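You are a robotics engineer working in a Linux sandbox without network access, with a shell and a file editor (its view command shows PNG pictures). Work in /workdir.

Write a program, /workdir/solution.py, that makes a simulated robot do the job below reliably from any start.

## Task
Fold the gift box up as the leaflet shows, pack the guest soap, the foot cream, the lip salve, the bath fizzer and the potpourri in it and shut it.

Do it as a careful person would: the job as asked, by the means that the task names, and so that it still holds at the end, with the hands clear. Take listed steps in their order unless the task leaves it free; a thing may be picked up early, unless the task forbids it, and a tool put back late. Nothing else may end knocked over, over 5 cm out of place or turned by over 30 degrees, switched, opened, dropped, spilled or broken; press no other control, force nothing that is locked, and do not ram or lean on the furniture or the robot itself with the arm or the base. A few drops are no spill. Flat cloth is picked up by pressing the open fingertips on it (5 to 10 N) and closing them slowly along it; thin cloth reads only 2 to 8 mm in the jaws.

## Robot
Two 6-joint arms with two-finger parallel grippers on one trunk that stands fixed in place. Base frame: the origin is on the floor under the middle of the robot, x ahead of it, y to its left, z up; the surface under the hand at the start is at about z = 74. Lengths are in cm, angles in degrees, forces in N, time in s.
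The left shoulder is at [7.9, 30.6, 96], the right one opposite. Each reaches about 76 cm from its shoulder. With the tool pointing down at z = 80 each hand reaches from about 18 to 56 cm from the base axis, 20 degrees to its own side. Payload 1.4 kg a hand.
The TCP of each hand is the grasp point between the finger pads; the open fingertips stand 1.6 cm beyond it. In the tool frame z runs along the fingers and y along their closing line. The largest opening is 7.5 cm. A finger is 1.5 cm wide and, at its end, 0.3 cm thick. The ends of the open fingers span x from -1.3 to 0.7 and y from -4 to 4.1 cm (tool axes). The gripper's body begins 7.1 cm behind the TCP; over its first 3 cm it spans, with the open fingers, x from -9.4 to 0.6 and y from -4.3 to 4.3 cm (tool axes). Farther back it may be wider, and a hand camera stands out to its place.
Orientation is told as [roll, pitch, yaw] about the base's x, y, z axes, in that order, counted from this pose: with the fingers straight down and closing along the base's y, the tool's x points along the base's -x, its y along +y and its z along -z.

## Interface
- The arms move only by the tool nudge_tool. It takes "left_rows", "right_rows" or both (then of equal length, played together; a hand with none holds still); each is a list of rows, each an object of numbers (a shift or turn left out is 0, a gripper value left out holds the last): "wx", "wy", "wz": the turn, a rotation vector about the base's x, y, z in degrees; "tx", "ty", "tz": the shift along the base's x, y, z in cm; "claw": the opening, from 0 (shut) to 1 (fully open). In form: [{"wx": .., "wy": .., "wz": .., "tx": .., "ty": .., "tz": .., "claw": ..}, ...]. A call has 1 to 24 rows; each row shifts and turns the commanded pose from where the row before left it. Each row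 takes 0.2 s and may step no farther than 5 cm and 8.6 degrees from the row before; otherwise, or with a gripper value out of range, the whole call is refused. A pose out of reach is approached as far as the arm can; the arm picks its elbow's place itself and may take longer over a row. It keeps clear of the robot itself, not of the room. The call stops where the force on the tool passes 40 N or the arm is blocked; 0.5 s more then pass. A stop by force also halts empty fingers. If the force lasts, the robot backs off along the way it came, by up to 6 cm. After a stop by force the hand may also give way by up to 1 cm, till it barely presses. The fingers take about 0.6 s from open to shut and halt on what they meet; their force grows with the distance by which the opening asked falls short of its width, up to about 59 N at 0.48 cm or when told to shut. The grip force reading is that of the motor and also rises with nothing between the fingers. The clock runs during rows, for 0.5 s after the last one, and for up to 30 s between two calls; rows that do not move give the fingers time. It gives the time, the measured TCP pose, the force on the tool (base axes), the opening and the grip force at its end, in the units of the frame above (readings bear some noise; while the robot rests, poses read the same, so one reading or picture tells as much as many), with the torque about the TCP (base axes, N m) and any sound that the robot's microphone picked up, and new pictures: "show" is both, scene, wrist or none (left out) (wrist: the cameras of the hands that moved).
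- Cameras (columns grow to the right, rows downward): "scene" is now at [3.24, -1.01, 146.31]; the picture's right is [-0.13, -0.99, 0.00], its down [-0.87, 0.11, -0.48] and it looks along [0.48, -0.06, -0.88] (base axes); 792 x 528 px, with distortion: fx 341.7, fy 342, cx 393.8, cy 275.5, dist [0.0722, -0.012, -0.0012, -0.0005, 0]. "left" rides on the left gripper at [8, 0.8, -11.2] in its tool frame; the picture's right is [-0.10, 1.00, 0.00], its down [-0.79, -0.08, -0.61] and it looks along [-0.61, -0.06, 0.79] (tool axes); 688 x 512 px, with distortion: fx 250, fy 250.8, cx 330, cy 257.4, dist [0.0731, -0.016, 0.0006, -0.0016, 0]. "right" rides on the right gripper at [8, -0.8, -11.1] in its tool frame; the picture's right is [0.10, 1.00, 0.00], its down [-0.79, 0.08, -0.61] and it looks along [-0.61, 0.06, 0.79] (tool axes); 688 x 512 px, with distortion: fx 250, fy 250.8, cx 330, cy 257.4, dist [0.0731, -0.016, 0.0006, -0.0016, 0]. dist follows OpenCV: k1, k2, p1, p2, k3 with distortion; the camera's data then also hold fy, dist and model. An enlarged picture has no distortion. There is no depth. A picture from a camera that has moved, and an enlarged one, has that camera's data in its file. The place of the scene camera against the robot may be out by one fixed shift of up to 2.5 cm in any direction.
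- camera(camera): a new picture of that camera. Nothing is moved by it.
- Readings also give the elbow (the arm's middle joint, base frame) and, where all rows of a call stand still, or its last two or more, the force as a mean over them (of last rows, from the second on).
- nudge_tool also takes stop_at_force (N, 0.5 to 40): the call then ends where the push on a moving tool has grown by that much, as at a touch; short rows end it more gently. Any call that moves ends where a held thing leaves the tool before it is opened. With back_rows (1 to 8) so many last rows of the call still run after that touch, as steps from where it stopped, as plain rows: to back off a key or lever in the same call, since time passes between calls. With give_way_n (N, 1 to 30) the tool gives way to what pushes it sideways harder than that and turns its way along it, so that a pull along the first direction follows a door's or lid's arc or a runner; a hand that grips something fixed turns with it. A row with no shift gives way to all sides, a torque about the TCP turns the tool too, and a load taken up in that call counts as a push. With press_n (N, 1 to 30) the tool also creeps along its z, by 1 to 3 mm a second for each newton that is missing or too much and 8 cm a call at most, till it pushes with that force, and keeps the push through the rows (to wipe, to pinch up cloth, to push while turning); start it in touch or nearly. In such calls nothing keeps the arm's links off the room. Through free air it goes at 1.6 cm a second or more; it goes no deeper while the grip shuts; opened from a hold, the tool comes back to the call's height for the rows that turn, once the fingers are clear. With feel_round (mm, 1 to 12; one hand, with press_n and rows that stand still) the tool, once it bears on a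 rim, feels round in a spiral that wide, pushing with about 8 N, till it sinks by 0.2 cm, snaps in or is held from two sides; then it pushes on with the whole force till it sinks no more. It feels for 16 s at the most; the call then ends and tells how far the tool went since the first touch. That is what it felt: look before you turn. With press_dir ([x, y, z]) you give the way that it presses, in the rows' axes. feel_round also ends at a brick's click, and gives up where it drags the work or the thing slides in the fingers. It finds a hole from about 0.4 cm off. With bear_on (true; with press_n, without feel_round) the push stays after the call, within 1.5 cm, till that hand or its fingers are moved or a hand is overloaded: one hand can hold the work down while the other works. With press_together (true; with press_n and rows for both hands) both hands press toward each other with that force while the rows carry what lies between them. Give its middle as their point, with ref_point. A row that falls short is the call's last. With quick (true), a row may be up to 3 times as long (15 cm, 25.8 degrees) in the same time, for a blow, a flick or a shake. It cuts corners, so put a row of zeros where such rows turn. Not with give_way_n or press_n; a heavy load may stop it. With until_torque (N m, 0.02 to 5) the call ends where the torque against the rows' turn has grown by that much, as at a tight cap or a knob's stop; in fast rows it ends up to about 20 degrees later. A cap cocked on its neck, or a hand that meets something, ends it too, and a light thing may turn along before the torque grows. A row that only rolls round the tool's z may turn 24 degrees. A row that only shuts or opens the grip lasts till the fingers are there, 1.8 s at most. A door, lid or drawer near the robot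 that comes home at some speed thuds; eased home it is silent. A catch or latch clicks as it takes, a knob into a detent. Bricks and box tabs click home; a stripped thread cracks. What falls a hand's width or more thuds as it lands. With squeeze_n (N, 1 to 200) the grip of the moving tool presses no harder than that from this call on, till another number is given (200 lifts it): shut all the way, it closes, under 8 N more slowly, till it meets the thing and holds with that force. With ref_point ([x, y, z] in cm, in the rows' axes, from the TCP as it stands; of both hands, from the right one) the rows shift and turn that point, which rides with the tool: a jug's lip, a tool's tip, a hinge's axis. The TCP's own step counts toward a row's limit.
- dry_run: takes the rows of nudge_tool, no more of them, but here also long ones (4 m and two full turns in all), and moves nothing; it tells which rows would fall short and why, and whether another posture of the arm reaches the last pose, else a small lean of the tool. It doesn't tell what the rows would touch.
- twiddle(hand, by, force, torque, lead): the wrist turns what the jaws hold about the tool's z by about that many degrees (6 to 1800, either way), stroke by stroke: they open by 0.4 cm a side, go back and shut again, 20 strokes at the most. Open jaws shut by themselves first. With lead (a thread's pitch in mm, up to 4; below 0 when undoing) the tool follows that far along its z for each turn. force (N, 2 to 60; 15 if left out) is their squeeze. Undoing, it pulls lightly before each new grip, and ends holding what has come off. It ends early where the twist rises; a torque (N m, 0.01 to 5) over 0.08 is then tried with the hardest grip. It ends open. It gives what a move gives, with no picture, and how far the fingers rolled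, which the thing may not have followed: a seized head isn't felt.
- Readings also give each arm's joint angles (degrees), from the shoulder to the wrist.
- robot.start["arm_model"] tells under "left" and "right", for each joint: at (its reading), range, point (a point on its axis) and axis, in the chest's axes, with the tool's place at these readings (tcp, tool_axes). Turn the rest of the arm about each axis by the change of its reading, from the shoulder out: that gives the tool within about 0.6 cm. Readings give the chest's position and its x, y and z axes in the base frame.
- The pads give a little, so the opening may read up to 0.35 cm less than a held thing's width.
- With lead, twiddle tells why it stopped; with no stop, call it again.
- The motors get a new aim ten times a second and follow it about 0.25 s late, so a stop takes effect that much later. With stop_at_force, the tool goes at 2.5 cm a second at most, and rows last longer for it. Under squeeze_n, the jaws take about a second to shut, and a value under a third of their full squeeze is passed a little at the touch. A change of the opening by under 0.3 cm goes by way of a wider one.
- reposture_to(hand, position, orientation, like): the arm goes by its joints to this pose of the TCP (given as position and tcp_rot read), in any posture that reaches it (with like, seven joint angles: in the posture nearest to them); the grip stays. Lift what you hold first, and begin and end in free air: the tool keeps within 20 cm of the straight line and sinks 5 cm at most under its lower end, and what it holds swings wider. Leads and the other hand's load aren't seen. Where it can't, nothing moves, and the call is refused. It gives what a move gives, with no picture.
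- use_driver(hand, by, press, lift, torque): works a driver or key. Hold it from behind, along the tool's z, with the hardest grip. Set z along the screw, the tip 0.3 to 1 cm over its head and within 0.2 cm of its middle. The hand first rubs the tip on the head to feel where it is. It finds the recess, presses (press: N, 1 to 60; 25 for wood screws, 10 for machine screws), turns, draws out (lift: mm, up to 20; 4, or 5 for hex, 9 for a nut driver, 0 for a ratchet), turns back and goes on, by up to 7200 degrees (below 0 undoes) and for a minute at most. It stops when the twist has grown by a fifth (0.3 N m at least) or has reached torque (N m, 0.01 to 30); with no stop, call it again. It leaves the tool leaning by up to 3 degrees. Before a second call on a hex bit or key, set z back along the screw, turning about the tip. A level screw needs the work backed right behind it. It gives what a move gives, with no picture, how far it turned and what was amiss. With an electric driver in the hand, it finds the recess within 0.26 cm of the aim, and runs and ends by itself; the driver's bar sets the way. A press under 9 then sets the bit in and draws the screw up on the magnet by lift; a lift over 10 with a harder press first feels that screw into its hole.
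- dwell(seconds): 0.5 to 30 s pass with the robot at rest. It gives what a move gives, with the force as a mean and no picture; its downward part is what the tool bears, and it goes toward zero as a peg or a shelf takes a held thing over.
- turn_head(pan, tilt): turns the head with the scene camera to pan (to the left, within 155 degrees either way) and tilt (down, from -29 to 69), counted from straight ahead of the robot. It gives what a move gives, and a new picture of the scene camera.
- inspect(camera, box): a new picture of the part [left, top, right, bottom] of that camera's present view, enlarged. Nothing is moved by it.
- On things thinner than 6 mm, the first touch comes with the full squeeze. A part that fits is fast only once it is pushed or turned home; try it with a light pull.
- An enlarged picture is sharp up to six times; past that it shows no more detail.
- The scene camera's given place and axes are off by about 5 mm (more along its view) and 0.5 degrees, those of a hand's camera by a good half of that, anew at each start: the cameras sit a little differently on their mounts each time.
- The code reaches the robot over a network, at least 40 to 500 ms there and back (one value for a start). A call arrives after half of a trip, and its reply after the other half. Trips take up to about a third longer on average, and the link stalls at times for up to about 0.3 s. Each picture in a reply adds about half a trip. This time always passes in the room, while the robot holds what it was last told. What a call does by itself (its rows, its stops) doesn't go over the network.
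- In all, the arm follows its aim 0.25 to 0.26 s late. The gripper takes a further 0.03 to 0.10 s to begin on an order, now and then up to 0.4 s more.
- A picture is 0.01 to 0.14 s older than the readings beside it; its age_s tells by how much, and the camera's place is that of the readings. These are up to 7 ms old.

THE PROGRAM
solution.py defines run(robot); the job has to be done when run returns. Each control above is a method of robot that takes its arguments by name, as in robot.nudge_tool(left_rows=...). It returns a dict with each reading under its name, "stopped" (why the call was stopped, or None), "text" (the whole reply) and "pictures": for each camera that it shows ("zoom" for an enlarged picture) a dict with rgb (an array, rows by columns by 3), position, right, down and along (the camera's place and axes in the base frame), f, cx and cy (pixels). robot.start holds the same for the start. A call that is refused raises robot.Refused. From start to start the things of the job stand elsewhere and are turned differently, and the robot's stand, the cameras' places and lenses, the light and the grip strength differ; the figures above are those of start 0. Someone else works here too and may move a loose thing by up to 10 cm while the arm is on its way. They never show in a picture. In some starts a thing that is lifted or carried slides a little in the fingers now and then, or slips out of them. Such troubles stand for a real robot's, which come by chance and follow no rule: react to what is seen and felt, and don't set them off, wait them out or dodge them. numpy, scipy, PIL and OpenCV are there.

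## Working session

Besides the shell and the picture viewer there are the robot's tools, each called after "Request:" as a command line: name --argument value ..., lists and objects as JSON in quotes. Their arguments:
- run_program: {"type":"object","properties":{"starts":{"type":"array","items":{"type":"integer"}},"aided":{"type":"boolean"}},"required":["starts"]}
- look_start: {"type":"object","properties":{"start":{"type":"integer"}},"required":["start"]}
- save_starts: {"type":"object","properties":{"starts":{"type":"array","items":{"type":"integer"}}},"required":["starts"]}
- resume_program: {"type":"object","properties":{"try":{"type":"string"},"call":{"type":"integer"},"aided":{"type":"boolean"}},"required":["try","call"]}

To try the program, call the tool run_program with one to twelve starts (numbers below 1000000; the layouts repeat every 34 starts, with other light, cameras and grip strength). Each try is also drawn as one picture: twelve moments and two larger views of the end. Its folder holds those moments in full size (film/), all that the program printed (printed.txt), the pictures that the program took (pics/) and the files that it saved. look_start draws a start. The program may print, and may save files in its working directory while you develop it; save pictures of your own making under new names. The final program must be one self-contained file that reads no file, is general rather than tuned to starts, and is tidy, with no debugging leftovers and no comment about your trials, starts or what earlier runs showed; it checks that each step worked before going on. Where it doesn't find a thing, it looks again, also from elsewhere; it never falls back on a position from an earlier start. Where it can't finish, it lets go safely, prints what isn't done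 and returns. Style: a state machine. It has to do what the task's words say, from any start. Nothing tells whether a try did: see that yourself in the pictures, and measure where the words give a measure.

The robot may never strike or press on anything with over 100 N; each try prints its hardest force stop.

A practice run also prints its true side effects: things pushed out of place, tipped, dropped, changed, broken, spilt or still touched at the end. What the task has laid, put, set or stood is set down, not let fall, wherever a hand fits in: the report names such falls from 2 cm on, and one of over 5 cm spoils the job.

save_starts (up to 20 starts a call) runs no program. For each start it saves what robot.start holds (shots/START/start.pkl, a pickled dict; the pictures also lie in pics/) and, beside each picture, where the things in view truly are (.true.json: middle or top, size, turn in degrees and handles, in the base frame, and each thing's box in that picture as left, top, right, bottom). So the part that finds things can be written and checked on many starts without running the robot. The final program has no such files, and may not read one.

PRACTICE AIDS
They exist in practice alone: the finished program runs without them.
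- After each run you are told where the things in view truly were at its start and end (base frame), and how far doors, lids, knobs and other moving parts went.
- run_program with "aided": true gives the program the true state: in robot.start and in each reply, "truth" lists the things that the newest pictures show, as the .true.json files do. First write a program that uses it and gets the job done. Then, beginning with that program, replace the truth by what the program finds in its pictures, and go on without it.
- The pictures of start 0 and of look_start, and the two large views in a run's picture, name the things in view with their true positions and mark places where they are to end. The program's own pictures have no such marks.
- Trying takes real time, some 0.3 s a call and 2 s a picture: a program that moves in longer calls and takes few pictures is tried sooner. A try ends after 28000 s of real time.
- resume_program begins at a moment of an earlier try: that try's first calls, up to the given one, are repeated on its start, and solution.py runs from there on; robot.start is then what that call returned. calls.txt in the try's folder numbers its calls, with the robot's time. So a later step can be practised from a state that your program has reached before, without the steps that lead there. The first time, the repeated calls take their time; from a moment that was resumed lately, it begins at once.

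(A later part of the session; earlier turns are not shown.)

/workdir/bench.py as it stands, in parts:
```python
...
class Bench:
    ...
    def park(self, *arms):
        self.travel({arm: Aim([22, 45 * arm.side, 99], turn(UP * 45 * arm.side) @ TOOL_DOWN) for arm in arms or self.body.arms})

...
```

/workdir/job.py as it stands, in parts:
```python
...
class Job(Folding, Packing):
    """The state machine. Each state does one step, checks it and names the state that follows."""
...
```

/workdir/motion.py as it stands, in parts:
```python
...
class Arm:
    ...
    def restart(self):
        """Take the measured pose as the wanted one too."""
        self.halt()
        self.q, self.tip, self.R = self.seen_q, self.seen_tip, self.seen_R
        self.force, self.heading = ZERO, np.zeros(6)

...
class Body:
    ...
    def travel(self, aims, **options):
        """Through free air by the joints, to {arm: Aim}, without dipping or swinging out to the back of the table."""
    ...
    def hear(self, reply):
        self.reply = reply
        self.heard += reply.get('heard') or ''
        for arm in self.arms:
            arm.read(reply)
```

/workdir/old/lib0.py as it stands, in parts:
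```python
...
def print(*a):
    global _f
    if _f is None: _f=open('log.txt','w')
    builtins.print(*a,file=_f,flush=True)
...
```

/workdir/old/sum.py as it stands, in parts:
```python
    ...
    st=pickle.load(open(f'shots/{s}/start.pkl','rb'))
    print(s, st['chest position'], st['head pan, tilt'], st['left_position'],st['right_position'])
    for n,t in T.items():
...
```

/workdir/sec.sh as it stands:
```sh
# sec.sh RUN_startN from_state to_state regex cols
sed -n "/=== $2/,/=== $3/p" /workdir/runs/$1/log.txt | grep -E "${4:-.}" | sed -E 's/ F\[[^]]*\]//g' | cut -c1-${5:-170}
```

```bash
cd /workdir
cat > solution.py <<'E'
import sys; sys.path.insert(0,'/workdir')
from job import *
def run(robot):
    f=open('log.txt','w');P=lambda *a:print(*a,file=f,flush=True)
    j=Job(robot);L,R=j.body.arms;j.park()
    def S(t,r):
        P(t,r['time'],r['left_position'],r['left_tcp_rot'],r['right_position'],{k:v for k,v in r.items() if 'reach' in k or k=='stopped' and v})
    def sync(a):
        e=Rotation.from_matrix(a.command[1]@TOOL_DOWN).as_euler('xyz',degrees=True)
        P('cmd',a.command[0].round(2),e.round(1))
        try: r=robot.reposture_to(hand=a.name,position=a.command[0].tolist(),orientation=e.tolist(),like=np.insert(a.q,2,0).tolist());S('sync',r);j.body.hear(r)
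        except robot.Refused as x: P('refused',x)
    S('park',j.body.reply);sync(L)
    S('off',robot.nudge_tool(left_rows=[dict(tx=1,tz=1,wy=3)]));sync(L)
    j.travel({L:Aim([32,20,80],TOOL_DOWN)});S('at',j.body.reply);P(L.command[0])
    S('in',robot.nudge_tool(left_rows=[dict(tx=-1.5,ty=1.5)]*8+[dict(tz=2)]*2,right_rows=[dict(tz=.5)]*10))
    S('in2',robot.nudge_tool(left_rows=[dict(tx=-1,ty=3)]))
    S('out',robot.nudge_tool(left_rows=[dict(tx=4,tz=1)]*12+[dict(ty=2)]*2))
    P(robot.dry_run(left_rows=[dict(tx=-1)])['text'][:400])
E
```

```text
(no output)
```

Request:
run_program --starts '[4]' --aided true

```text
start 4: the program ran to its end; ended at 15 s after 9 calls; force stops 0; side effects: none; picture: runs/059_start4/film.png
truly, at the start (base frame, cm): gift box middle [50.1, -7.8, 74.1], turned -24.0 degrees; guest soap middle [41.4, -42.3, 75.0], turned -79.0 degrees; gift box inside top [50.2, -7.6, 74.3], turned -24.0 degrees; foot cream middle [51.8, -36.8, 75.0], turned 77.0 degrees; lip salve middle [43.4, -34.9, 74.8], turned 161.0 degrees; bath fizzer middle [33.9, 13.2, 75.0], turned 168.0 degrees; potpourri middle [37.2, 20.2, 75.0], turned 87.0 degrees; gift box inner wall middle [42.9, -23.7, 74.1], turned to 0.0 degrees (shut 90.0, open 0.0); gift box wall top middle [44.1, -21.1, 74.1], turned to -0.0 degrees (shut 90.0, open 0.0); gift box left front ear middle [35.0, -13.8, 74.1], turned to -0.0 degrees (shut 90.0, open 0.0); gift box front wall middle [45.3, -18.5, 74.1], turned to -0.0 degrees (shut 90.0, open 0.0); gift box left side middle [39.9, -3.1, 74.1], turned to 0.0 degrees (shut 90.0, open 0.0); gift box left back ear middle [44.8, 7.5, 74.1], turned to 0.0 degrees (shut 90.0, open 0.0); gift box right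 front ear middle [55.4, -23.1, 74.1], turned to -0.0 degrees (shut 90.0, open 0.0); gift box left lid wing middle [50.5, 17.6, 74.1], turned to 0.0 degrees (shut 90.0, open 0.0); gift box back wall middle [55.0, 2.9, 74.1], turned to -0.0 degrees (shut 90.0, open 0.0)
truly, at the end (base frame, cm): gift box middle [50.1, -7.8, 74.1], turned -24.0 degrees; guest soap middle [41.4, -42.3, 75.0], turned -79.0 degrees; gift box inside top [50.2, -7.6, 74.3], turned -24.0 degrees; foot cream middle [51.8, -36.8, 75.0], turned 77.0 degrees; lip salve middle [43.4, -34.9, 74.8], turned 161.0 degrees; bath fizzer middle [33.9, 13.2, 75.0], turned 168.0 degrees; potpourri middle [37.2, 20.2, 75.0], turned 87.0 degrees; gift box left lid wing middle [50.5, 17.6, 74.1], turned to 0.0 degrees (shut 90.0, open 0.0); gift box lid flap middle [64.1, 22.9, 74.1], turned to 0.0 degrees (shut 90.0, open 0.0); gift box lid middle [59.6, 13.1, 74.1], turned to 0.0 degrees (shut 90.0, open 0.0); gift box left back ear middle [44.8, 7.5, 74.1], turned to 0.0 degrees (shut 90.0, open 0.0); gift box right lid wing middle [69.0, 9.2, 74.1], turned to 0.0 degrees (shut 90.0, open 0.0); gift box back wall middle [55.0, 2.9, 74.1], turned to -0.0 degrees (shut 90.0, open 0.0); gift box right back ear middle [65.1, -1.8, 74.1], turned to 0.0 degrees (shut 90.0, open 0.0); gift box left side middle [39.9, -3.1, 74.1], turned to 0.0 degrees (shut 90.0, open 0.0); gift box inner wall middle [42.9, -23.7, 74.1], turned to 0.0 degrees (shut 90.0, open 0.0)
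truly, parts that move: gift box inner wall turns from 90 (shut) to 0 (open) degrees: 0 at the start, 0 to 0 on the way, 0 at the end; gift box wall top turns from 90 (shut) to 0 (open) degrees: -0 at the start, -0 to -0 on the way, -0 at the end; gift box left front ear turns from 90 (shut) to 0 (open) degrees: -0 at the start, -0 to -0 on the way, -0 at the end; gift box front wall turns from 90 (shut) to 0 (open) degrees: -0 at the start, -0 to -0 on the way, -0 at the end; gift box left side turns from 90 (shut) to 0 (open) degrees: 0 at the start, 0 to 0 on the way, 0 at the end; gift box left back ear turns from 90 (shut) to 0 (open) degrees: 0 at the start, 0 to 0 on the way, 0 at the end; gift box right front ear turns from 90 (shut) to 0 (open) degrees: -0 at the start, -0 to -0 on the way, -0 at the end; gift box left lid wing turns from 90 (shut) to 0 (open) degrees: 0 at the start, 0 to 0 on the way, 0 at the end
```

```bash
cd /workdir && cut -c1-420 runs/059_start4/log.txt
```

```text
park 3.7 [21.6, 44.52, 100.66] [0.0, 0.4, 44.6] [21.5, -44.8, 100.68] {}
cmd [ 21.5   44.51 100.72] [-0.4  0.3 44.8]
sync 4.7 [21.59, 44.55, 100.66] [0.0, 0.4, 44.7] [21.46, -44.79, 100.68] {}
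off 5.7 [22.29, 44.47, 101.65] [1.4, 2.2, 44.7] [21.46, -44.79, 100.68] {}
cmd [ 21.5   44.51 100.72] [-0.4  0.3 44.8]
sync 6.7 [21.64, 44.53, 100.73] [0.0, 0.9, 44.7] [21.46, -44.79, 100.68] {}
at 9.4 [31.7, 19.75, 81.72] [-0.7, 0.0, 0.0] [21.45, -44.79, 100.68] {}
[31.3797178  19.83246877 81.23687319]
in 11.3 [22.32, 28.59, 81.2] [-0.4, 1.0, 0.0] [21.32, -44.57, 103.22] {'right hand out of reach, approached as far as the arm can': 'row 6 (row 6: joint 4 at its end (1 is at the shoulder); short by 0.4 cm and 0.0 degrees)'}
in2 12.2 [22.24, 28.8, 81.2] [-0.4, 1.1, 0.1] [21.33, -44.59, 103.27] {'left hand out of reach, approached as far as the arm can': "row 1 (row 1: the arm would meet the robot's body; short by 3.0 cm and 0.0 degrees)"}
out 14.5 [51.99, 28.64, 88.53] [-0.5, -0.1, 0.2] [21.34, -44.62, 103.27] {'left hand out of reach, approached as far as the arm can': 'row 8 (row 8: joint 4 at its end (1 is at the shoulder); short by 2.5 cm and 0.0 degrees)'}
every row is in reach
```

```bash
cd /workdir && ls && wc -l motion.py sight.py bench.py folding.py packing.py job.py && cat motion.py
```

```text
__pycache__
bench.py
cl.sh
dev.py
dm.py
ed.py
folding.py
job.py
kin.py
last.sh
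lg.sh
lid.sh
mk.sh
mock.py
mont.py
motion.py
old
packing.py
pics
runs
sec.sh
shots
sight.py
solution.py
start0
t.py
tm.py
tp.py
vis.py
  281 motion.py
  349 sight.py
  120 bench.py
  277 folding.py
  186 packing.py
  341 job.py
 1554 total
"""Folds the gift box, packs it and shuts it. Lengths are in cm, angles in degrees, forces in N."""
import itertools
import re

import cv2
import numpy as np
from scipy.ndimage import map_coordinates
from scipy.optimize import least_squares
from scipy.spatial.distance import cdist
from scipy.spatial.transform import Rotation

X, Y, UP = np.eye(3)
ZERO = np.zeros(3)
TOOL_DOWN = np.diag([-1., 1., -1.])
TIP = np.array([-0.3, 0., 1.6])
CAMERA = np.array([8.3, 0., -12.8])
OPEN = 7.5
TRUNK, CLEAR_AHEAD = 19.5, 45
JOINTS = [0, 1, 3, 4, 5, 6]
JOINT_STIFFNESS = np.array([80., 80., 80., 10., 10., 10.])
JOINT_LAG = np.array([.23, .58, .54, .42, .42, .4])
JOINT_SAG = np.array([0., 0., .2, -.12, 0., 0.])
ARM_ERRORS = np.array([.7, 1, 1, 2.5, 1.5, 2.5, 1.2, 1.2, 1.2, .5, .5, .3, .3, .3])


class Trouble(Exception):
    """A step did not go as planned."""


def unit(vector):
    return np.asarray(vector, float) / np.linalg.norm(vector)


def turn(vector):
    """Rotation matrix of a rotation vector."""
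    return Rotation.from_rotvec(np.radians(vector)).as_matrix()


def turn_of(matrix):
    return np.degrees(Rotation.from_matrix(matrix).as_rotvec())


def cosd(angle):
    return np.cos(np.radians(angle))


def sind(angle):
    return np.sin(np.radians(angle))


def bearing(vector):
    return np.degrees(np.arctan2(vector[1], vector[0]))


def between(first, second, angle):
    """The first of two axes turned toward the second."""
    return first * cosd(angle) + second * sind(angle)


def grid(xs, ys, z):
    return np.array([(x, y, z) for x in xs for y in ys], float)


def tool_axes(along, camera_side):
    """Tool orientation with the fingers along one vector and the hand camera toward the other."""
    z = unit(along)
    x = unit(camera_side - z * (z @ camera_side))
    return np.column_stack([x, np.cross(z, x), z])


# ---------------------------------------------------------------- moving

class Chain:
    """Kinematics of one arm, given by its joints' axes and its fingertips in one posture."""

    def __init__(self, q, points, axes, tip, R, limits):
        self.q, self.points, self.axes, self.tip, self.R, self.limits = q, points, axes, tip, R, limits
        self.cross = [np.cross(np.eye(3), axis) for axis in axes]
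        self.root = points[0]

    def corrected(self, errors):
        """The chain with offsets of its six joints, a shift and a tilt of its root and a shift of its fingertips."""
        offsets, shift, tilt, tip_shift = np.split(errors, [6, 9, 11])
        tilt = turn([*tilt, 0])
        points = self.root + shift + (np.vstack([self.points, self.tip + self.R @ tip_shift]) - self.root) @ tilt.T
        return Chain(self.q - offsets, points[:6], self.axes @ tilt.T, points[6], tilt @ self.R, self.limits)

    def forward(self, q):
        """Fingertip, tool axes, and each joint's axis and place."""
        R, shift, axes, points = np.eye(3), ZERO, [], []
        for axis, point, K, angle in zip(self.axes, self.points, self.cross, np.radians(q - self.q)):
            axes.append(R @ axis)
            points.append(R @ point + shift)
            R = R @ (np.eye(3) + np.sin(angle) * K + (1 - np.cos(angle)) * K @ K)
            shift = points[-1] - R @ point
        return R @ self.tip + shift, R @ self.R, np.array(axes), np.array(points)

    def inverse(self, tip, R, q):
        """Joint angles near q for a pose, and how far it is missed. The place counts for more than the turn."""
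        low, high = self.limits + [[2], [-2]]
        q = np.clip(q, low, high)
        for _ in range(50):
            at, turned, axes, points = self.forward(q)
            error = np.r_[tip - at, 3 * np.radians(turn_of(R @ turned.T))]
            J = np.vstack([np.cross(axes, at - points).T, 3 * axes.T])
            for _ in range(2):
                step = np.degrees(np.linalg.solve(J.T @ J + .3 * np.eye(6), J.T @ error))
                J[:, ((q <= low) & (step < 0)) | ((q >= high) & (step > 0))] = 0
            if abs(step).max() < .02:
                break
            q = np.clip(q + step * min(1, 12 / abs(step).max()), low, high)
        return q, np.linalg.norm(error[:3]) + 4 * np.linalg.norm(error[3:])

    def posture(self, tip, R):
        """Like inverse, but from neutral postures."""
        return min((self.inverse(tip, R, np.array([bearing(tip - self.root), 30, 85, 50, 90, roll]))
                    for roll in (-60, 60)), key=lambda found: found[1])


class Arm:
    """One arm: the pose wanted of its fingertips, the command that yields it, and its readings."""

    def __init__(self, start, name):
        model, chest = start['arm_model'][name], np.array(start['chest position'])
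        self.name, self.side = name, 1 if name == 'left' else -1
        limits = np.array(model['range'], float)[JOINTS].T
        limits[0, 2] = 15
        R = Rotation.from_matrix(np.array(model['tool_axes']).T).as_matrix()
        self.told = self.chain = Chain(np.array(model['at'])[JOINTS], np.array(model['point'])[JOINTS] + chest,
                                       np.array([unit(axis) for axis in np.array(model['axis'])[JOINTS]]),
                                       model['tcp'] + chest + R @ TIP, R, limits)
        self.camera_shift, self.holds = ZERO, False
        self.read(start)
        self.width = min(OPEN, self.opening)
        self.restart()

    def read(self, reply):
        self.told_R = Rotation.from_euler('xyz', reply[self.name + '_tcp_rot'], degrees=True).as_matrix() @ TOOL_DOWN
        self.told_tip = reply[self.name + '_position'] + self.told_R @ TIP
        self.seen_q = np.array(reply[self.name + '_joint angles'])[JOINTS]
        self.seen_tip, self.seen_R = self.chain.forward(self.seen_q)[:2]
        self.opening = reply[self.name + '_grip_width']

    def halt(self):
        """Take the measured pose as the commanded one, as the robot does at a stop."""
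        self.command = self.told_tip - self.told_R @ TIP, self.told_R

    def restart(self):
        """Take the measured pose as the wanted one too."""
        self.halt()
        self.q, self.tip, self.R = self.seen_q, self.seen_tip, self.seen_R
        self.force, self.heading = ZERO, np.zeros(6)

    def calibrate(self, views):
        """Fit the chain's errors to true poses (joint angles, fingertip, tool axes). Tells whether they agree."""
        def misses(errors):
            chain = self.told.corrected(errors)
            poses = [(chain.forward(q), tip, R) for q, tip, R in views]
            return np.ravel([np.r_[(pose[0] - tip) / .12, turn_of(pose[1] @ R.T) / .3] for pose, tip, R in poses])

        if len(views) < 4:
            return False
        errors = least_squares(lambda e: np.r_[misses(e), e / ARM_ERRORS], 0 * ARM_ERRORS, loss='soft_l1', f_scale=2, max_nfev=12).x
        self.chain = self.told.corrected(errors)
        self.tip, self.R = self.chain.forward(self.q)[:2]
        return np.median(abs(misses(errors))) < 2.5

    def outward(self, point):
        """The level direction from the shoulder to a point."""
        return unit((point - self.chain.root) * [1, 1, 0])

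    def reaches(self, tip, R, spare=1.5):
        """Whether the hand gets there with some reach to spare, clear of the robot's trunk."""
        if (tip + R @ CAMERA)[0] < TRUNK + 1 or (tip - 14 * R[:, 2])[0] < TRUNK + 4:
            return False
        tip = tip + spare * self.outward(tip)
        return np.linalg.norm((tip - 20 * R[:, 2] - self.chain.root)[:2]) < 56 and self.chain.posture(tip, R)[1] < .06

    def row(self, q, width, force):
        """The row that brings the soft joints to q while the fingertips exert this force."""
        self.heading = np.clip(self.heading + (q - self.q) / .3, -1, 1)
        self.q = q
        tip, _, axes, points = self.chain.forward(q)
        spring = np.degrees(np.cross(axes, tip - points) @ force / 100 / JOINT_STIFFNESS)
        aim = np.clip(q + spring + JOINT_LAG * self.heading - JOINT_SAG, *(self.told.limits + [[.7], [-.7]]))
        tip, R = self.told.forward(aim)[:2]
        shift, spin = tip - R @ TIP - self.command[0], turn_of(R @ self.command[1].T)
        share = 1 / max(1, np.linalg.norm(shift) / 4.9, np.linalg.norm(spin) / 8.5)
        self.command = self.command[0] + share * shift, turn(share * spin) @ self.command[1]
        values = [*share * shift, *share * spin, np.clip(width / OPEN, 0, 1)]
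        return dict(zip(('tx', 'ty', 'tz', 'wx', 'wy', 'wz', 'claw'), map(float, values)))


class Aim:
    """A way point of one hand. What is left out stays as it is."""

    def __init__(self, tip=None, R=None, width=None, force=None):
        self.values = tip, R, width, force

    def resolve(self, arm):
        now = arm.tip, arm.R, arm.width, arm.force
        return [old if new is None else np.array(new, float) for new, old in zip(self.values, now)]


STAY = Aim()


class Body:
    """Moves the two arms."""

    def __init__(self, robot):
        self.robot, self.reply, self.heard = robot, robot.start, ''
        self.arms = [Arm(robot.start, name) for name in ('left', 'right')]

    def move(self, paths, step=2., swing=7., **options):
        """Straight lines through the way points {arm: [Aim, ...]}, at most step cm and swing degrees a row."""
        plan = {arm: [] for arm in paths}
        for aims in itertools.zip_longest(*paths.values(), fillvalue=STAY):
            goals = {arm: aim.resolve(arm) for arm, aim in zip(paths, aims)}
            count = max(max(np.linalg.norm(tip - arm.tip) / step, np.linalg.norm(turn_of(R @ arm.R.T)) / swing,
                            np.linalg.norm(force - arm.force) / 4, 1) for arm, (tip, R, _, force) in goals.items())
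            count = int(np.ceil(count - 1e-6))
            for arm, (tip, R, width, force) in goals.items():
                spin, q = turn_of(R @ arm.R.T), plan[arm][-1][0] if plan[arm] else arm.q
                for t in np.arange(1, count + 1) / count:
                    q = arm.chain.inverse(arm.tip + (tip - arm.tip) * t, turn(spin * t) @ arm.R, q)[0]
                    plan[arm].append((q, arm.width + (width - arm.width) * t, arm.force + (force - arm.force) * t))
                arm.tip, arm.R, arm.width, arm.force = tip, R, width, force
        self.send(plan, options)

    def travel(self, aims, **options):
        """Through free air by the joints, to {arm: Aim}, without dipping or swinging out to the back of the table."""
        goals = {arm: aim.resolve(arm) for arm, aim in aims.items()}
        ends = {arm: arm.chain.posture(*goal[:2])[0] for arm, goal in goals.items()}
        count = 2
        for arm, end in ends.items():
            poses = [arm.chain.forward(q)[:2] for q in np.linspace(arm.q, end, 9)]
            for (a, A), (b, B) in zip(poses, poses[1:]):
                count = max(count, 8 * np.linalg.norm(b - a) / 3.8, 8 * np.linalg.norm(turn_of(B @ A.T)) / 7.5)
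        plan = {arm: [] for arm in aims}
        for arm, (tip, R, width, _) in goals.items():
            floor, wall = min(arm.tip[2], tip[2]), max(arm.tip[0], tip[0], CLEAR_AHEAD)
            for q in np.linspace(arm.q, ends[arm], int(np.ceil(count)) + 1)[1:]:
                at, turned = arm.chain.forward(q)[:2]
                if at[2] < floor or at[0] > wall:
                    q = arm.chain.inverse(np.array([min(at[0], wall), at[1], max(at[2], floor)]), turned, q)[0]
                plan[arm].append((q, width, ZERO))
            arm.tip, arm.R, arm.width, arm.force = tip, R, width, ZERO
        self.send(plan, options)
        for arm in aims:
            if np.linalg.norm(arm.seen_tip - arm.chain.forward(arm.q)[0]) > 1.5 or abs(arm.seen_q - arm.q).max() > 4:
                arm.restart()
                self.move({arm: [Aim(*goals[arm][:2])]})

    def send(self, plan, options):
        """Play {arm: [(joint angles, width, force), ...]}. Card that slides off a finger which only pushes it is no reason to stop."""
        while any(plan.values()):
            rows = {arm.name + '_rows': [arm.row(*step) for step in steps[:24]] for arm, steps in plan.items()}
            self.hear(self.robot.nudge_tool(**rows, **options))
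            stop, done = self.reply['stopped'], 24
            if stop:
                for arm in self.arms:
                    arm.halt()
            if stop and 'left the tool' in stop and not any(arm.holds and arm.name + ' hand' in stop for arm in self.arms):
                count, done = max(map(len, plan.values())), int(re.search(r'\d+|$', stop)[0] or 24)
                plan = {arm: plan.get(arm, count * [(arm.q, arm.width, arm.force)]) for arm in self.arms}
                plan = {arm: steps + steps[-1:] for arm, steps in plan.items()}
            elif stop or any('out of reach' in key for key in self.reply):
                for arm in plan:
                    arm.restart()
                raise Trouble(stop or 'an arm falls short')
            plan = {arm: steps[done:] for arm, steps in plan.items()}

    def wait(self, seconds):
        self.hear(self.robot.dwell(seconds=seconds))

    def hear(self, reply):
        self.reply = reply
        self.heard += reply.get('heard') or ''
        for arm in self.arms:
            arm.read(reply)
```

```bash
cd /workdir && cat bench.py job.py
```

```text
from sight import *


# ---------------------------------------------------------------- the bench

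TRAY = [name for name in PANELS if name.endswith(('base', 'side', 'ear', 'front', 'top', 'inner'))]


class Bench:
    """What is known of the things on the table, and the moves and looks that all steps share."""

    def __init__(self, robot):
        self.robot, self.body = robot, Body(robot)
        self.eyes = Eyes(self.body)
        self.move, self.travel, self.wait = self.body.move, self.body.travel, self.body.wait
        self.box = self.edge = self.leaflet = self.fore = self.aft = self.picture = None
        self.angles = dict.fromkeys(PANELS, 0)
        self.items = [Item('potpourri', (5, 4.5, 2), (.02, .3), (.08, 1), (4.3, 4.7), X),
                      Item('bath fizzer', (4.8, 4.8, 2), (-1, -.07), (.02, 1), (-4.4, 4.6)),
                      Item('guest soap', (5.8, 4, 2), (-1, -.06), (-1, -.08), (4.8, -3.3), Y),
                      Item('foot cream', (7.8, 3, 2), (-.03, .16), (-1, -.28), (-2.8, -4.9), X),
                      Item('lip salve', (4.2, 4.2, 1.7), (.27, 1), (-.2, .1), (-1, -.1), top_only=True)]

    def station(self, x, y=0):
        """The box standing square at x, and by y toward the side of its lid."""
        return Frame(x, y * self.box.hand, 0, self.box.hand)

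    def stands_at(self, goal, reach, swing):
        off = self.box.place - goal.place
        return np.hypot(*off[:2]) < reach and abs(off[2]) < swing

    def look(self):
        """Find the box again; where that fails, look wider."""
        shape = Shape(self.angles)
        names = TRAY if self.angles['back'] else PANELS
        for spread, margin in ((3, 28), (12, 70)):
            self.picture = self.eyes.close(self.box.at(shape.edges()), margin)
            steps = np.arange(-spread, spread + .1, .75)
            box = self.picture.search(self.box, shape, steps, 3 * steps, .6, names)[0]
            box, share = self.picture.locate(box, shape, (1, .5, .3), names)
            if share > .35:
                self.box = box
                return
        raise Trouble('the box is not to be seen')

    def measure(self, ranges):
        """Take the angles of hinges that hang together, {hinge: (low, high)}, from the last look."""
        choices = [np.arange(low, high + 1, 3) for low, high in ranges.values()]
        for slack in (.35, .03):
            choices = [{**self.angles, **dict(zip(ranges, values))} for values in itertools.product(*choices)]
            self.angles = self.picture.best_angles(self.box, choices, slack)
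            choices = [self.angles[name] + np.arange(-6, 7) for name in ranges]

    def rise(self, arm, height):
        """Ease off and lift the hand to at least this height over the table."""
        self.move({arm: [Aim(force=ZERO), Aim(arm.tip + max(0, TABLE + height - arm.tip[2]) * UP)]}, step=2.5)

    def park(self, *arms):
        self.travel({arm: Aim([22, 45 * arm.side, 99], turn(UP * 45 * arm.side) @ TOOL_DOWN) for arm in arms or self.body.arms})

    def pressing(self, arm, point, camera, aside=0):
        """Shut fingers on the flat card, leaning aside from the other arm, and back as far as it takes to reach."""
        for lean in range(5, 46, 5):
            R = tool_axes(turn(-arm.side * aside * X) @ between(-UP, arm.outward(point), lean), camera)
            if arm.reaches(point, R):
                return point + UP * (CARD / 2 + .9 * abs(R[2, 0])), R
        raise Trouble('the box is out of reach')

    def press(self, poses, force):
        """Set the fingertips down at {arm: (tip, R)} and bear on them."""
        self.travel({arm: Aim(tip + 8 * UP, R, 0) for arm, (tip, R) in poses.items()}, squeeze_n=200)
        self.move({arm: [Aim(tip + UP)] for arm, (tip, _) in poses.items()})
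        self.move({arm: [Aim(tip), Aim(force=force)] for arm, (tip, _) in poses.items()}, step=.4)

    def hold(self, arm, x, y, aside, force):
        """Hold the box down."""
        self.press({arm: self.pressing(arm, self.box.at([x, y, 0]), -X, aside)}, self.box.axes @ force)

    def slide(self, goal):
        """Slide the card to the goal under a fingertip of each hand, making up for what they slip."""
        def over(arm, point):
            return self.pressing(arm, np.r_[point[:2], TABLE], 2 * arm.side * Y - X)

        points = {self.fore: -11.5 * Y, self.aft: 21 * Y}
        self.press({arm: over(arm, self.box.at(point)) for arm, point in points.items()}, -10 * UP)
        for _ in range(4):
            paths = {}
            for arm, point in points.items():
                shift = goal.at(point) - self.box.at(point)
                pull = 3 * shift / max(2, np.linalg.norm(shift))
                paths[arm] = [Aim(force=pull - 10 * UP), Aim(*over(arm, arm.tip + shift)), STAY]
            self.move(paths, step=1)
            self.box = self.box.moved(.8 * (goal.place - self.box.place))
            self.look()
            if self.stands_at(goal, .7, 2):
                break
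        self.move({arm: [Aim(arm.seen_tip, force=ZERO), Aim(arm.seen_tip + 9 * UP)] for arm in points})

    def carry(self, arm, goal):
        """Slide the box, which goes with this hand, to the goal."""
        spin = turn(UP * (goal.place - self.box.place)[2])
        self.move({arm: [Aim(goal.centre + spin @ (arm.tip - self.box.centre), spin @ arm.R), STAY]}, step=.8, swing=2.5)
        self.box = goal

    def grip(self, arm, aim, low, high):
        """Bring the open jaws over the card and shut them on it."""
        self.move({arm: [aim, STAY, Aim(width=0), STAY, STAY]}, step=1.5, squeeze_n=200)
        self.check_grip(arm, low, high)

    def check_grip(self, arm, low, high, name='card'):
        if arm.opening >= high:
            self.wait(1)
        arm.holds = low < arm.opening < high
        if not arm.holds:
            raise Trouble(f'the {name} is not in the jaws')

    def release(self, arm, width=3, distance=8):
        """Ease off, open the jaws and draw them back."""
        arm.holds = False
        self.move({arm: [Aim(force=ZERO), Aim(width=width), STAY, STAY, Aim(arm.tip - distance * arm.R[:, 2])]})
from folding import *
from packing import *


# ---------------------------------------------------------------- the job

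class Job(Folding, Packing):
    """The state machine. Each state does one step, checks it and names the state that follows."""

    TRIES = {'clear': 14, 'drag': 12, 'hand_over': 10, 'pack': 24, 'ears': 8, 'wings': 8}

    def __init__(self, robot):
        super().__init__(robot)
        self.state, self.tries, self.squared = 'survey', {}, set()

    def advance(self):
        """Run one state. Tells whether to go on."""
        self.tries[self.state] = self.tries.get(self.state, 0) + 1
        if self.tries[self.state] > self.TRIES.get(self.state, 6):
            return False
        try:
            self.state = getattr(self, self.state)()
        except (Trouble, self.robot.Refused) as trouble:
            print(f'{self.state}: {trouble}')
            self.let_go()
        return self.state != 'done'

    def let_go(self):
        """Free both hands from whatever they touch and take them out of the way."""
        arms = sorted(self.body.arms, key=lambda arm: -arm.force[2])
        for step, arm in itertools.product((self.back_off, self.park), arms):
            try:
                step(arm)
            except (Trouble, self.robot.Refused):
                arm.restart()

    def back_off(self, arm):
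        self.move({each: 3 * [STAY] for each in self.body.arms})
        self.release(arm, min(OPEN, arm.opening + 2), 5)
        self.rise(arm, 14)

    @property
    def home(self):
        """Where the box stands for most of the work."""
        return self.station(max(37, self.edge + 7), 1)

    @property
    def first_place(self):
        """Where a finger gets at the near edge of the blank: well on the table, or standing out over it."""
        return self.station(max(37, self.edge + (17 if self.edge < 26.5 else 10.5)))

    def find_blank(self):
        picture, flat = self.eyes.wide(), Shape({})
        outlines = picture.blobs(picture.pink > .6, TABLE)
        if not outlines or cv2.contourArea(outlines[0]) < 500:
            raise Trouble('the blank is not to be seen')
        moments = cv2.moments(outlines[0])
        middle = np.array([moments['m10'], moments['m01'], 0]) / moments['m00']
        yaw = np.degrees(np.arctan2(-2 * moments['mu11'], moments['mu02'] - moments['mu20'])) / 2
        guesses = [Frame(*(middle - 6.5 * hand * between(Y, -X, yaw))[:2], yaw, hand) for hand in (1, -1)]
        found = [picture.search(guess, flat, np.arange(-4, 4.1, .5), np.arange(-8, 9, 2), .7) for guess in guesses]
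        self.box = max(found, key=lambda pair: pair[1])[0]

    def survey(self):
        self.park()
        self.find_blank()
        if self.eyes.level(self.box) < .6:
            raise Trouble('the blank does not look as it should')
        self.find_blank()
        self.edge, self.leaflet = self.eyes.ahead.table_edge(), self.eyes.ahead.leaflet()
        self.aft, self.fore = self.body.arms[::self.box.hand]
        for item in self.items:
            if not self.spot_in(item, self.eyes.ahead):
                self.seek(item)
        return 'calibrate'

    def calibrate(self):
        """Fit each arm's errors to the way its camera sees the blank."""
        for arm in self.body.arms:
            self.look()
            before, own = self.box, np.array([1, arm.side, 1])
            views = []
            for tip, along, camera in (([38, 12, 92], -UP, Y - X), ([38, 5, 82], -UP, Y - X), ([38, 5, 82], [.5, -.5, -1], Y - X),
                                       ([38, 9, 82], -UP, -X), ([38, 9, 82], [.2, -.7, -1], -X), ([47, 10, 82], -UP, Y),
                                       ([30, 5, 82], [0, -.3, -1], Y), ([42, 28, 88], [0, -.4, -1], Y)):
                self.travel({arm: Aim(own * tip, tool_axes(own * along, own * camera), 0 if views else OPEN)})
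                if not views:
                    self.eyes.find_fingertips(arm)
                views.append(self.eyes.hand_pose(arm, self.box))
            self.park()
            self.look()
            if not self.stands_at(before, .4, 1) or not arm.calibrate([view for view in views if view]):
                raise Trouble('the views of the blank do not agree')
        return 'clear'

    def crowded(self, points, margin):
        """Which points lie where the blank or the folding hands will come."""
        goal = self.first_place
        zones = [(self.box.moved((goal.place - self.box.place) * t), (SIDE_END, FRONT_END, FLAP_END)) for t in np.linspace(0, 1, 12)]
        zones += [(place, (16.5, 25, 41)) for place in (goal, self.home, self.station(34.5))]
        inside = np.zeros(len(points), bool)
        for frame, (side, front, back) in zones:
            x, y, _ = frame.local(points).T
            inside |= (abs(x) < side + margin) & (y > -front - margin) & (y < back + margin)
        return inside

    def clear(self):
        """Move one item that lies in the way to the side."""
        for item in self.items:
            if self.crowded(item.rim(), .7).any():
                self.seek(item)
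                arm = self.body.arms[int(item.centre[1] < 0)]
                spots = grid(np.arange(max(30, self.edge + 5), 62, 1.5), arm.side * np.arange(36, 51.1, 1.5), TABLE)
                self.set_aside(arm, item, spots[~self.crowded(spots, 2.2 + np.hypot(*item.size[:2]) / 2)])
                self.park(arm)
                self.seek(item)
                return 'clear'
        return 'drag'

    def drag(self):
        """Slide the blank under two fingertips until it lies square in front of the robot."""
        self.park()
        self.look()
        goal = self.first_place
        if self.stands_at(goal, 1.2, 4):
            return 'near_side'
        self.slide(goal)
        return 'drag'

    def near_side(self):
        self.look()
        if not self.stands_at(self.first_place, 1.4, 5):
            return 'drag'
        self.hold(self.aft, 11.5, 7, 15, -2 * X - 15 * UP)
        section = Section(self.box, -X, -Y, -3 * Y, 22)
        self.lift_side(self.fore, section, 35, 25)
        self.rise(self.aft, 6)
        self.move({self.aft: [Aim(self.aft.tip + self.box.axes @ [-4, 15, 10])]}, step=3)
        self.roll_side(self.fore, section, (max(37, self.edge + 10.5) - self.box.centre[0] - HALF_WIDTH) * X)
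        self.angles['near side'] = 75
        return 'far_side'

    def far_side(self):
        self.park()
        self.look()
        self.measure({'near side': (0, 100)})
        if self.angles['near side'] < 45:
            return 'near_side'
        self.take_wall(self.fore, 'near')
        self.carry(self.fore, self.station(34.5, 2))
        self.move({self.fore: [Aim(force=-(12 if self.edge < 24 else 0) * UP + 2 * X)]})
        self.look()
        section = Section(self.box, X, Y, 6 * Y, 22)
        self.lift_side(self.aft, section, 42, 16)
        self.release(self.fore, 3, 4)
        self.rise(self.fore, 12)
        self.park(self.fore)
        self.roll_side(self.aft, section, (self.home.centre[0] - self.box.centre[0] + HALF_WIDTH) * X)
        self.angles['far side'] = 75
        return 'square_sides'

    def measure_sides(self):
        for place in 2 * ('near', 'far'):
            self.measure({place + ' side': (0, 105)})
            for end in ('front', 'back'):
                self.measure({f'{place} {end} ear': (-30, 120)})

    def check_tray(self):
        """Look at the sides and ears with both hands out of the way, and bring the box back if it has strayed."""
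        self.park()
        self.look()
        self.measure_sides()
        if self.angles['near side'] > 60 and not self.stands_at(self.home, 3, 8):
            self.take_wall(self.fore, 'near')
            self.carry(self.fore, self.home)
            self.release(self.fore)
            self.park()
            self.look()

    def square_sides(self):
        """Bring each side up to a right angle."""
        self.check_tray()
        for place, arm, holder in (('near', self.fore, self.aft), ('far', self.aft, self.fore)):
            angle, sign = self.angles[place + ' side'], SIGN[place]
            if angle < 45:
                return place + '_side'
            if angle < 82 or place not in self.squared:
                self.hold(holder, -sign, -6 * sign, 25, 2 * sign * X - 15 * UP)
                self.push_over(arm, place, 15)
                self.rise(holder, 10)
                self.squared.add(place)
                self.angles.update({place + ' side': 87, place + ' front ear': -12, place + ' back ear': -12})
                return 'square_sides'
        return 'ears'

    def ears(self):
        """Turn in the two ears at one end. The back wall cannot rise past an ear that stands out over its crease."""
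        self.check_tray()
        leeway = self.tries['ears'] / 2
        for end, arm, holder, least in (('back', self.aft, self.fore, 88), ('front', self.fore, self.aft, 81)):
            places = [place for place in ('far', 'near') if self.angles[f'{place} {end} ear'] < least - leeway]
            if places:
                self.hold(holder, 0, -12 * SIGN[end], 20, -14 * UP)
                for place in places:
                    name = f'{place} {end} ear'
                    self.turn_ear(arm, place, end, 158 + 5 * SIGN[place] + 7 * (self.angles[name] > 60))
                    self.angles[name] = 87
                self.rise(holder, 10)
                return 'ears'
        return 'front'

    def measure_front(self):
        stages = [(90, 80, 100)] + [(front, min(bend, 55), max(bend - 55, 0)) for front in range(0, 70, 6) for bend in range(0, 130, 9)]
        stages = [{**self.angles, 'front': front, 'top': top, 'inner': inner} for front, top, inner in stages]
        self.angles = self.picture.best_angles(self.box, stages, .5)

    def check_front(self):
        self.park()
        self.look()
        self.measure_front()

    def front(self):
        """Crease the front wall, or roll it in once it is creased."""
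        self.check_front()
        self.hold(self.aft, -1.5, 2.4, 30, -2 * Y - 15 * UP)
        self.body.heard = ''
        if self.angles['front'] < 25:
            self.raise_front(self.fore)
            self.angles.update(front=50, top=45, inner=10)
        else:
            self.roll_front(self.fore)
            self.angles.update({'front': 90, 'top': 80, 'inner': 100, 'near side': 89, 'far side': 89,
                                'near front ear': 90, 'far front ear': 90})
        self.rise(self.aft, 12)
        return 'lock' if self.angles['front'] > 80 else 'front'

    def lock(self):
        """See that the tabs of the inner wall are in their slots; each clicks."""
        self.check_front()
        if self.angles['front'] < 80:
            return 'front'
        if self.body.heard.count('click') < 2:
            self.seat_front(self.fore, 13)
        if self.body.heard.count('click') >= 2:
            return 'hand_over'
        self.travel({self.fore: self.box.aim([0, -8.85, 9], -UP, -X, 4)})
        self.move({self.fore: [self.box.aim([0, -8.85, 2.6])]})
        self.pinch_front(self.fore)
        return 'lock'

    def hand_over(self):
        """Bring one item round to the front while the lid still lies flat."""
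        for item in self.items:
            if item.centre is None or self.box.local(item.centre)[1] > -HALF_DEPTH:
                self.park()
                self.seek(item)
                spots = self.box.at(grid(np.arange(-9, 9.1, 1.5), np.arange(-24, -14.9, 1.5), 0))
                self.set_aside(self.aft, item, spots[spots[:, 0] > max(30, self.edge + 4.5)])
                self.park()
                self.seek(item)
                return 'hand_over'
        return 'lid'

    def check_lid(self):
        """Look at the back wall, the lid, its wings and its flap, while the front wall is held."""
        if self.fore.width > 0 or self.fore.tip[2] > TABLE + WALL:
            self.park()
            self.look()
            self.take_front(self.fore)
            self.carry(self.fore, self.station(max(37, self.edge + 9.5), 1))
            self.move({self.fore: [Aim(force=-8 * UP)]})
        self.leave_lid()
        self.look()
        self.measure({'back': (0, 90), 'lid': (0, 60)})
        for name in ('near wing', 'far wing', 'flap'):
            self.measure({name: (-9, 120)})

    def leave_lid(self):
        if self.angles['back'] > 15 and self.box.local(self.aft.tip)[1] < 30:
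            self.move({self.aft: [Aim(self.aft.tip + self.box.axes @ [-4, 12, 1])]})
        self.park(self.aft)

    def lid(self):
        self.check_lid()
        if self.angles['back'] + self.angles['lid'] > 40:
            return 'wings'
        self.scoop_flap(self.aft, self.fore)
        self.crease_lid(self.aft)
        self.angles.update(back=42, lid=28)
        return 'lid'

    def wings(self):
        self.check_lid()
        for place, top in (('far', 148), ('near', 155)):
            name = place + ' wing'
            if self.angles[name] < 79:
                self.turn_wing(self.aft, place, top if self.angles[name] < 55 else top + 9)
                self.angles[name] = 85
                return 'wings'
        return 'flap'

    def flap(self):
        self.check_lid()
        if self.angles['flap'] < 36:
            self.turn_flap(self.aft, 85)
            return 'flap'
        self.release(self.fore, 4, 9)
        return 'pack'

    def pack(self):
        """Put one item into the box, or first to a place from which that can be done."""
        self.park()
        self.look()
        for item in self.items:
            self.seek(item)
        for item in self.items:
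            if not self.is_packed(item):
                plan = self.plan_packing(item)
                if plan:
                    self.transfer(self.fore, *plan)
                else:
                    spots = grid(np.arange(max(36, self.edge + 5), 50, 1.5), self.fore.side * np.arange(18, 45, 1.5), TABLE)
                    self.set_aside(self.fore, item, spots[np.linalg.norm(spots - item.centre, axis=1) > 3])
                return 'pack'
        return 'shut'

    def shut(self):
        self.park()
        self.look()
        self.measure({'back': (20, 95), 'lid': (10, 100)})
        if self.angles['back'] + self.angles['lid'] > 174:
            return 'done'
        self.shut_lid()
        self.angles.update(back=88, lid=93, flap=85)
        return 'shut'


def run(robot):
    job = Job(robot)
    while job.advance():
        pass
```

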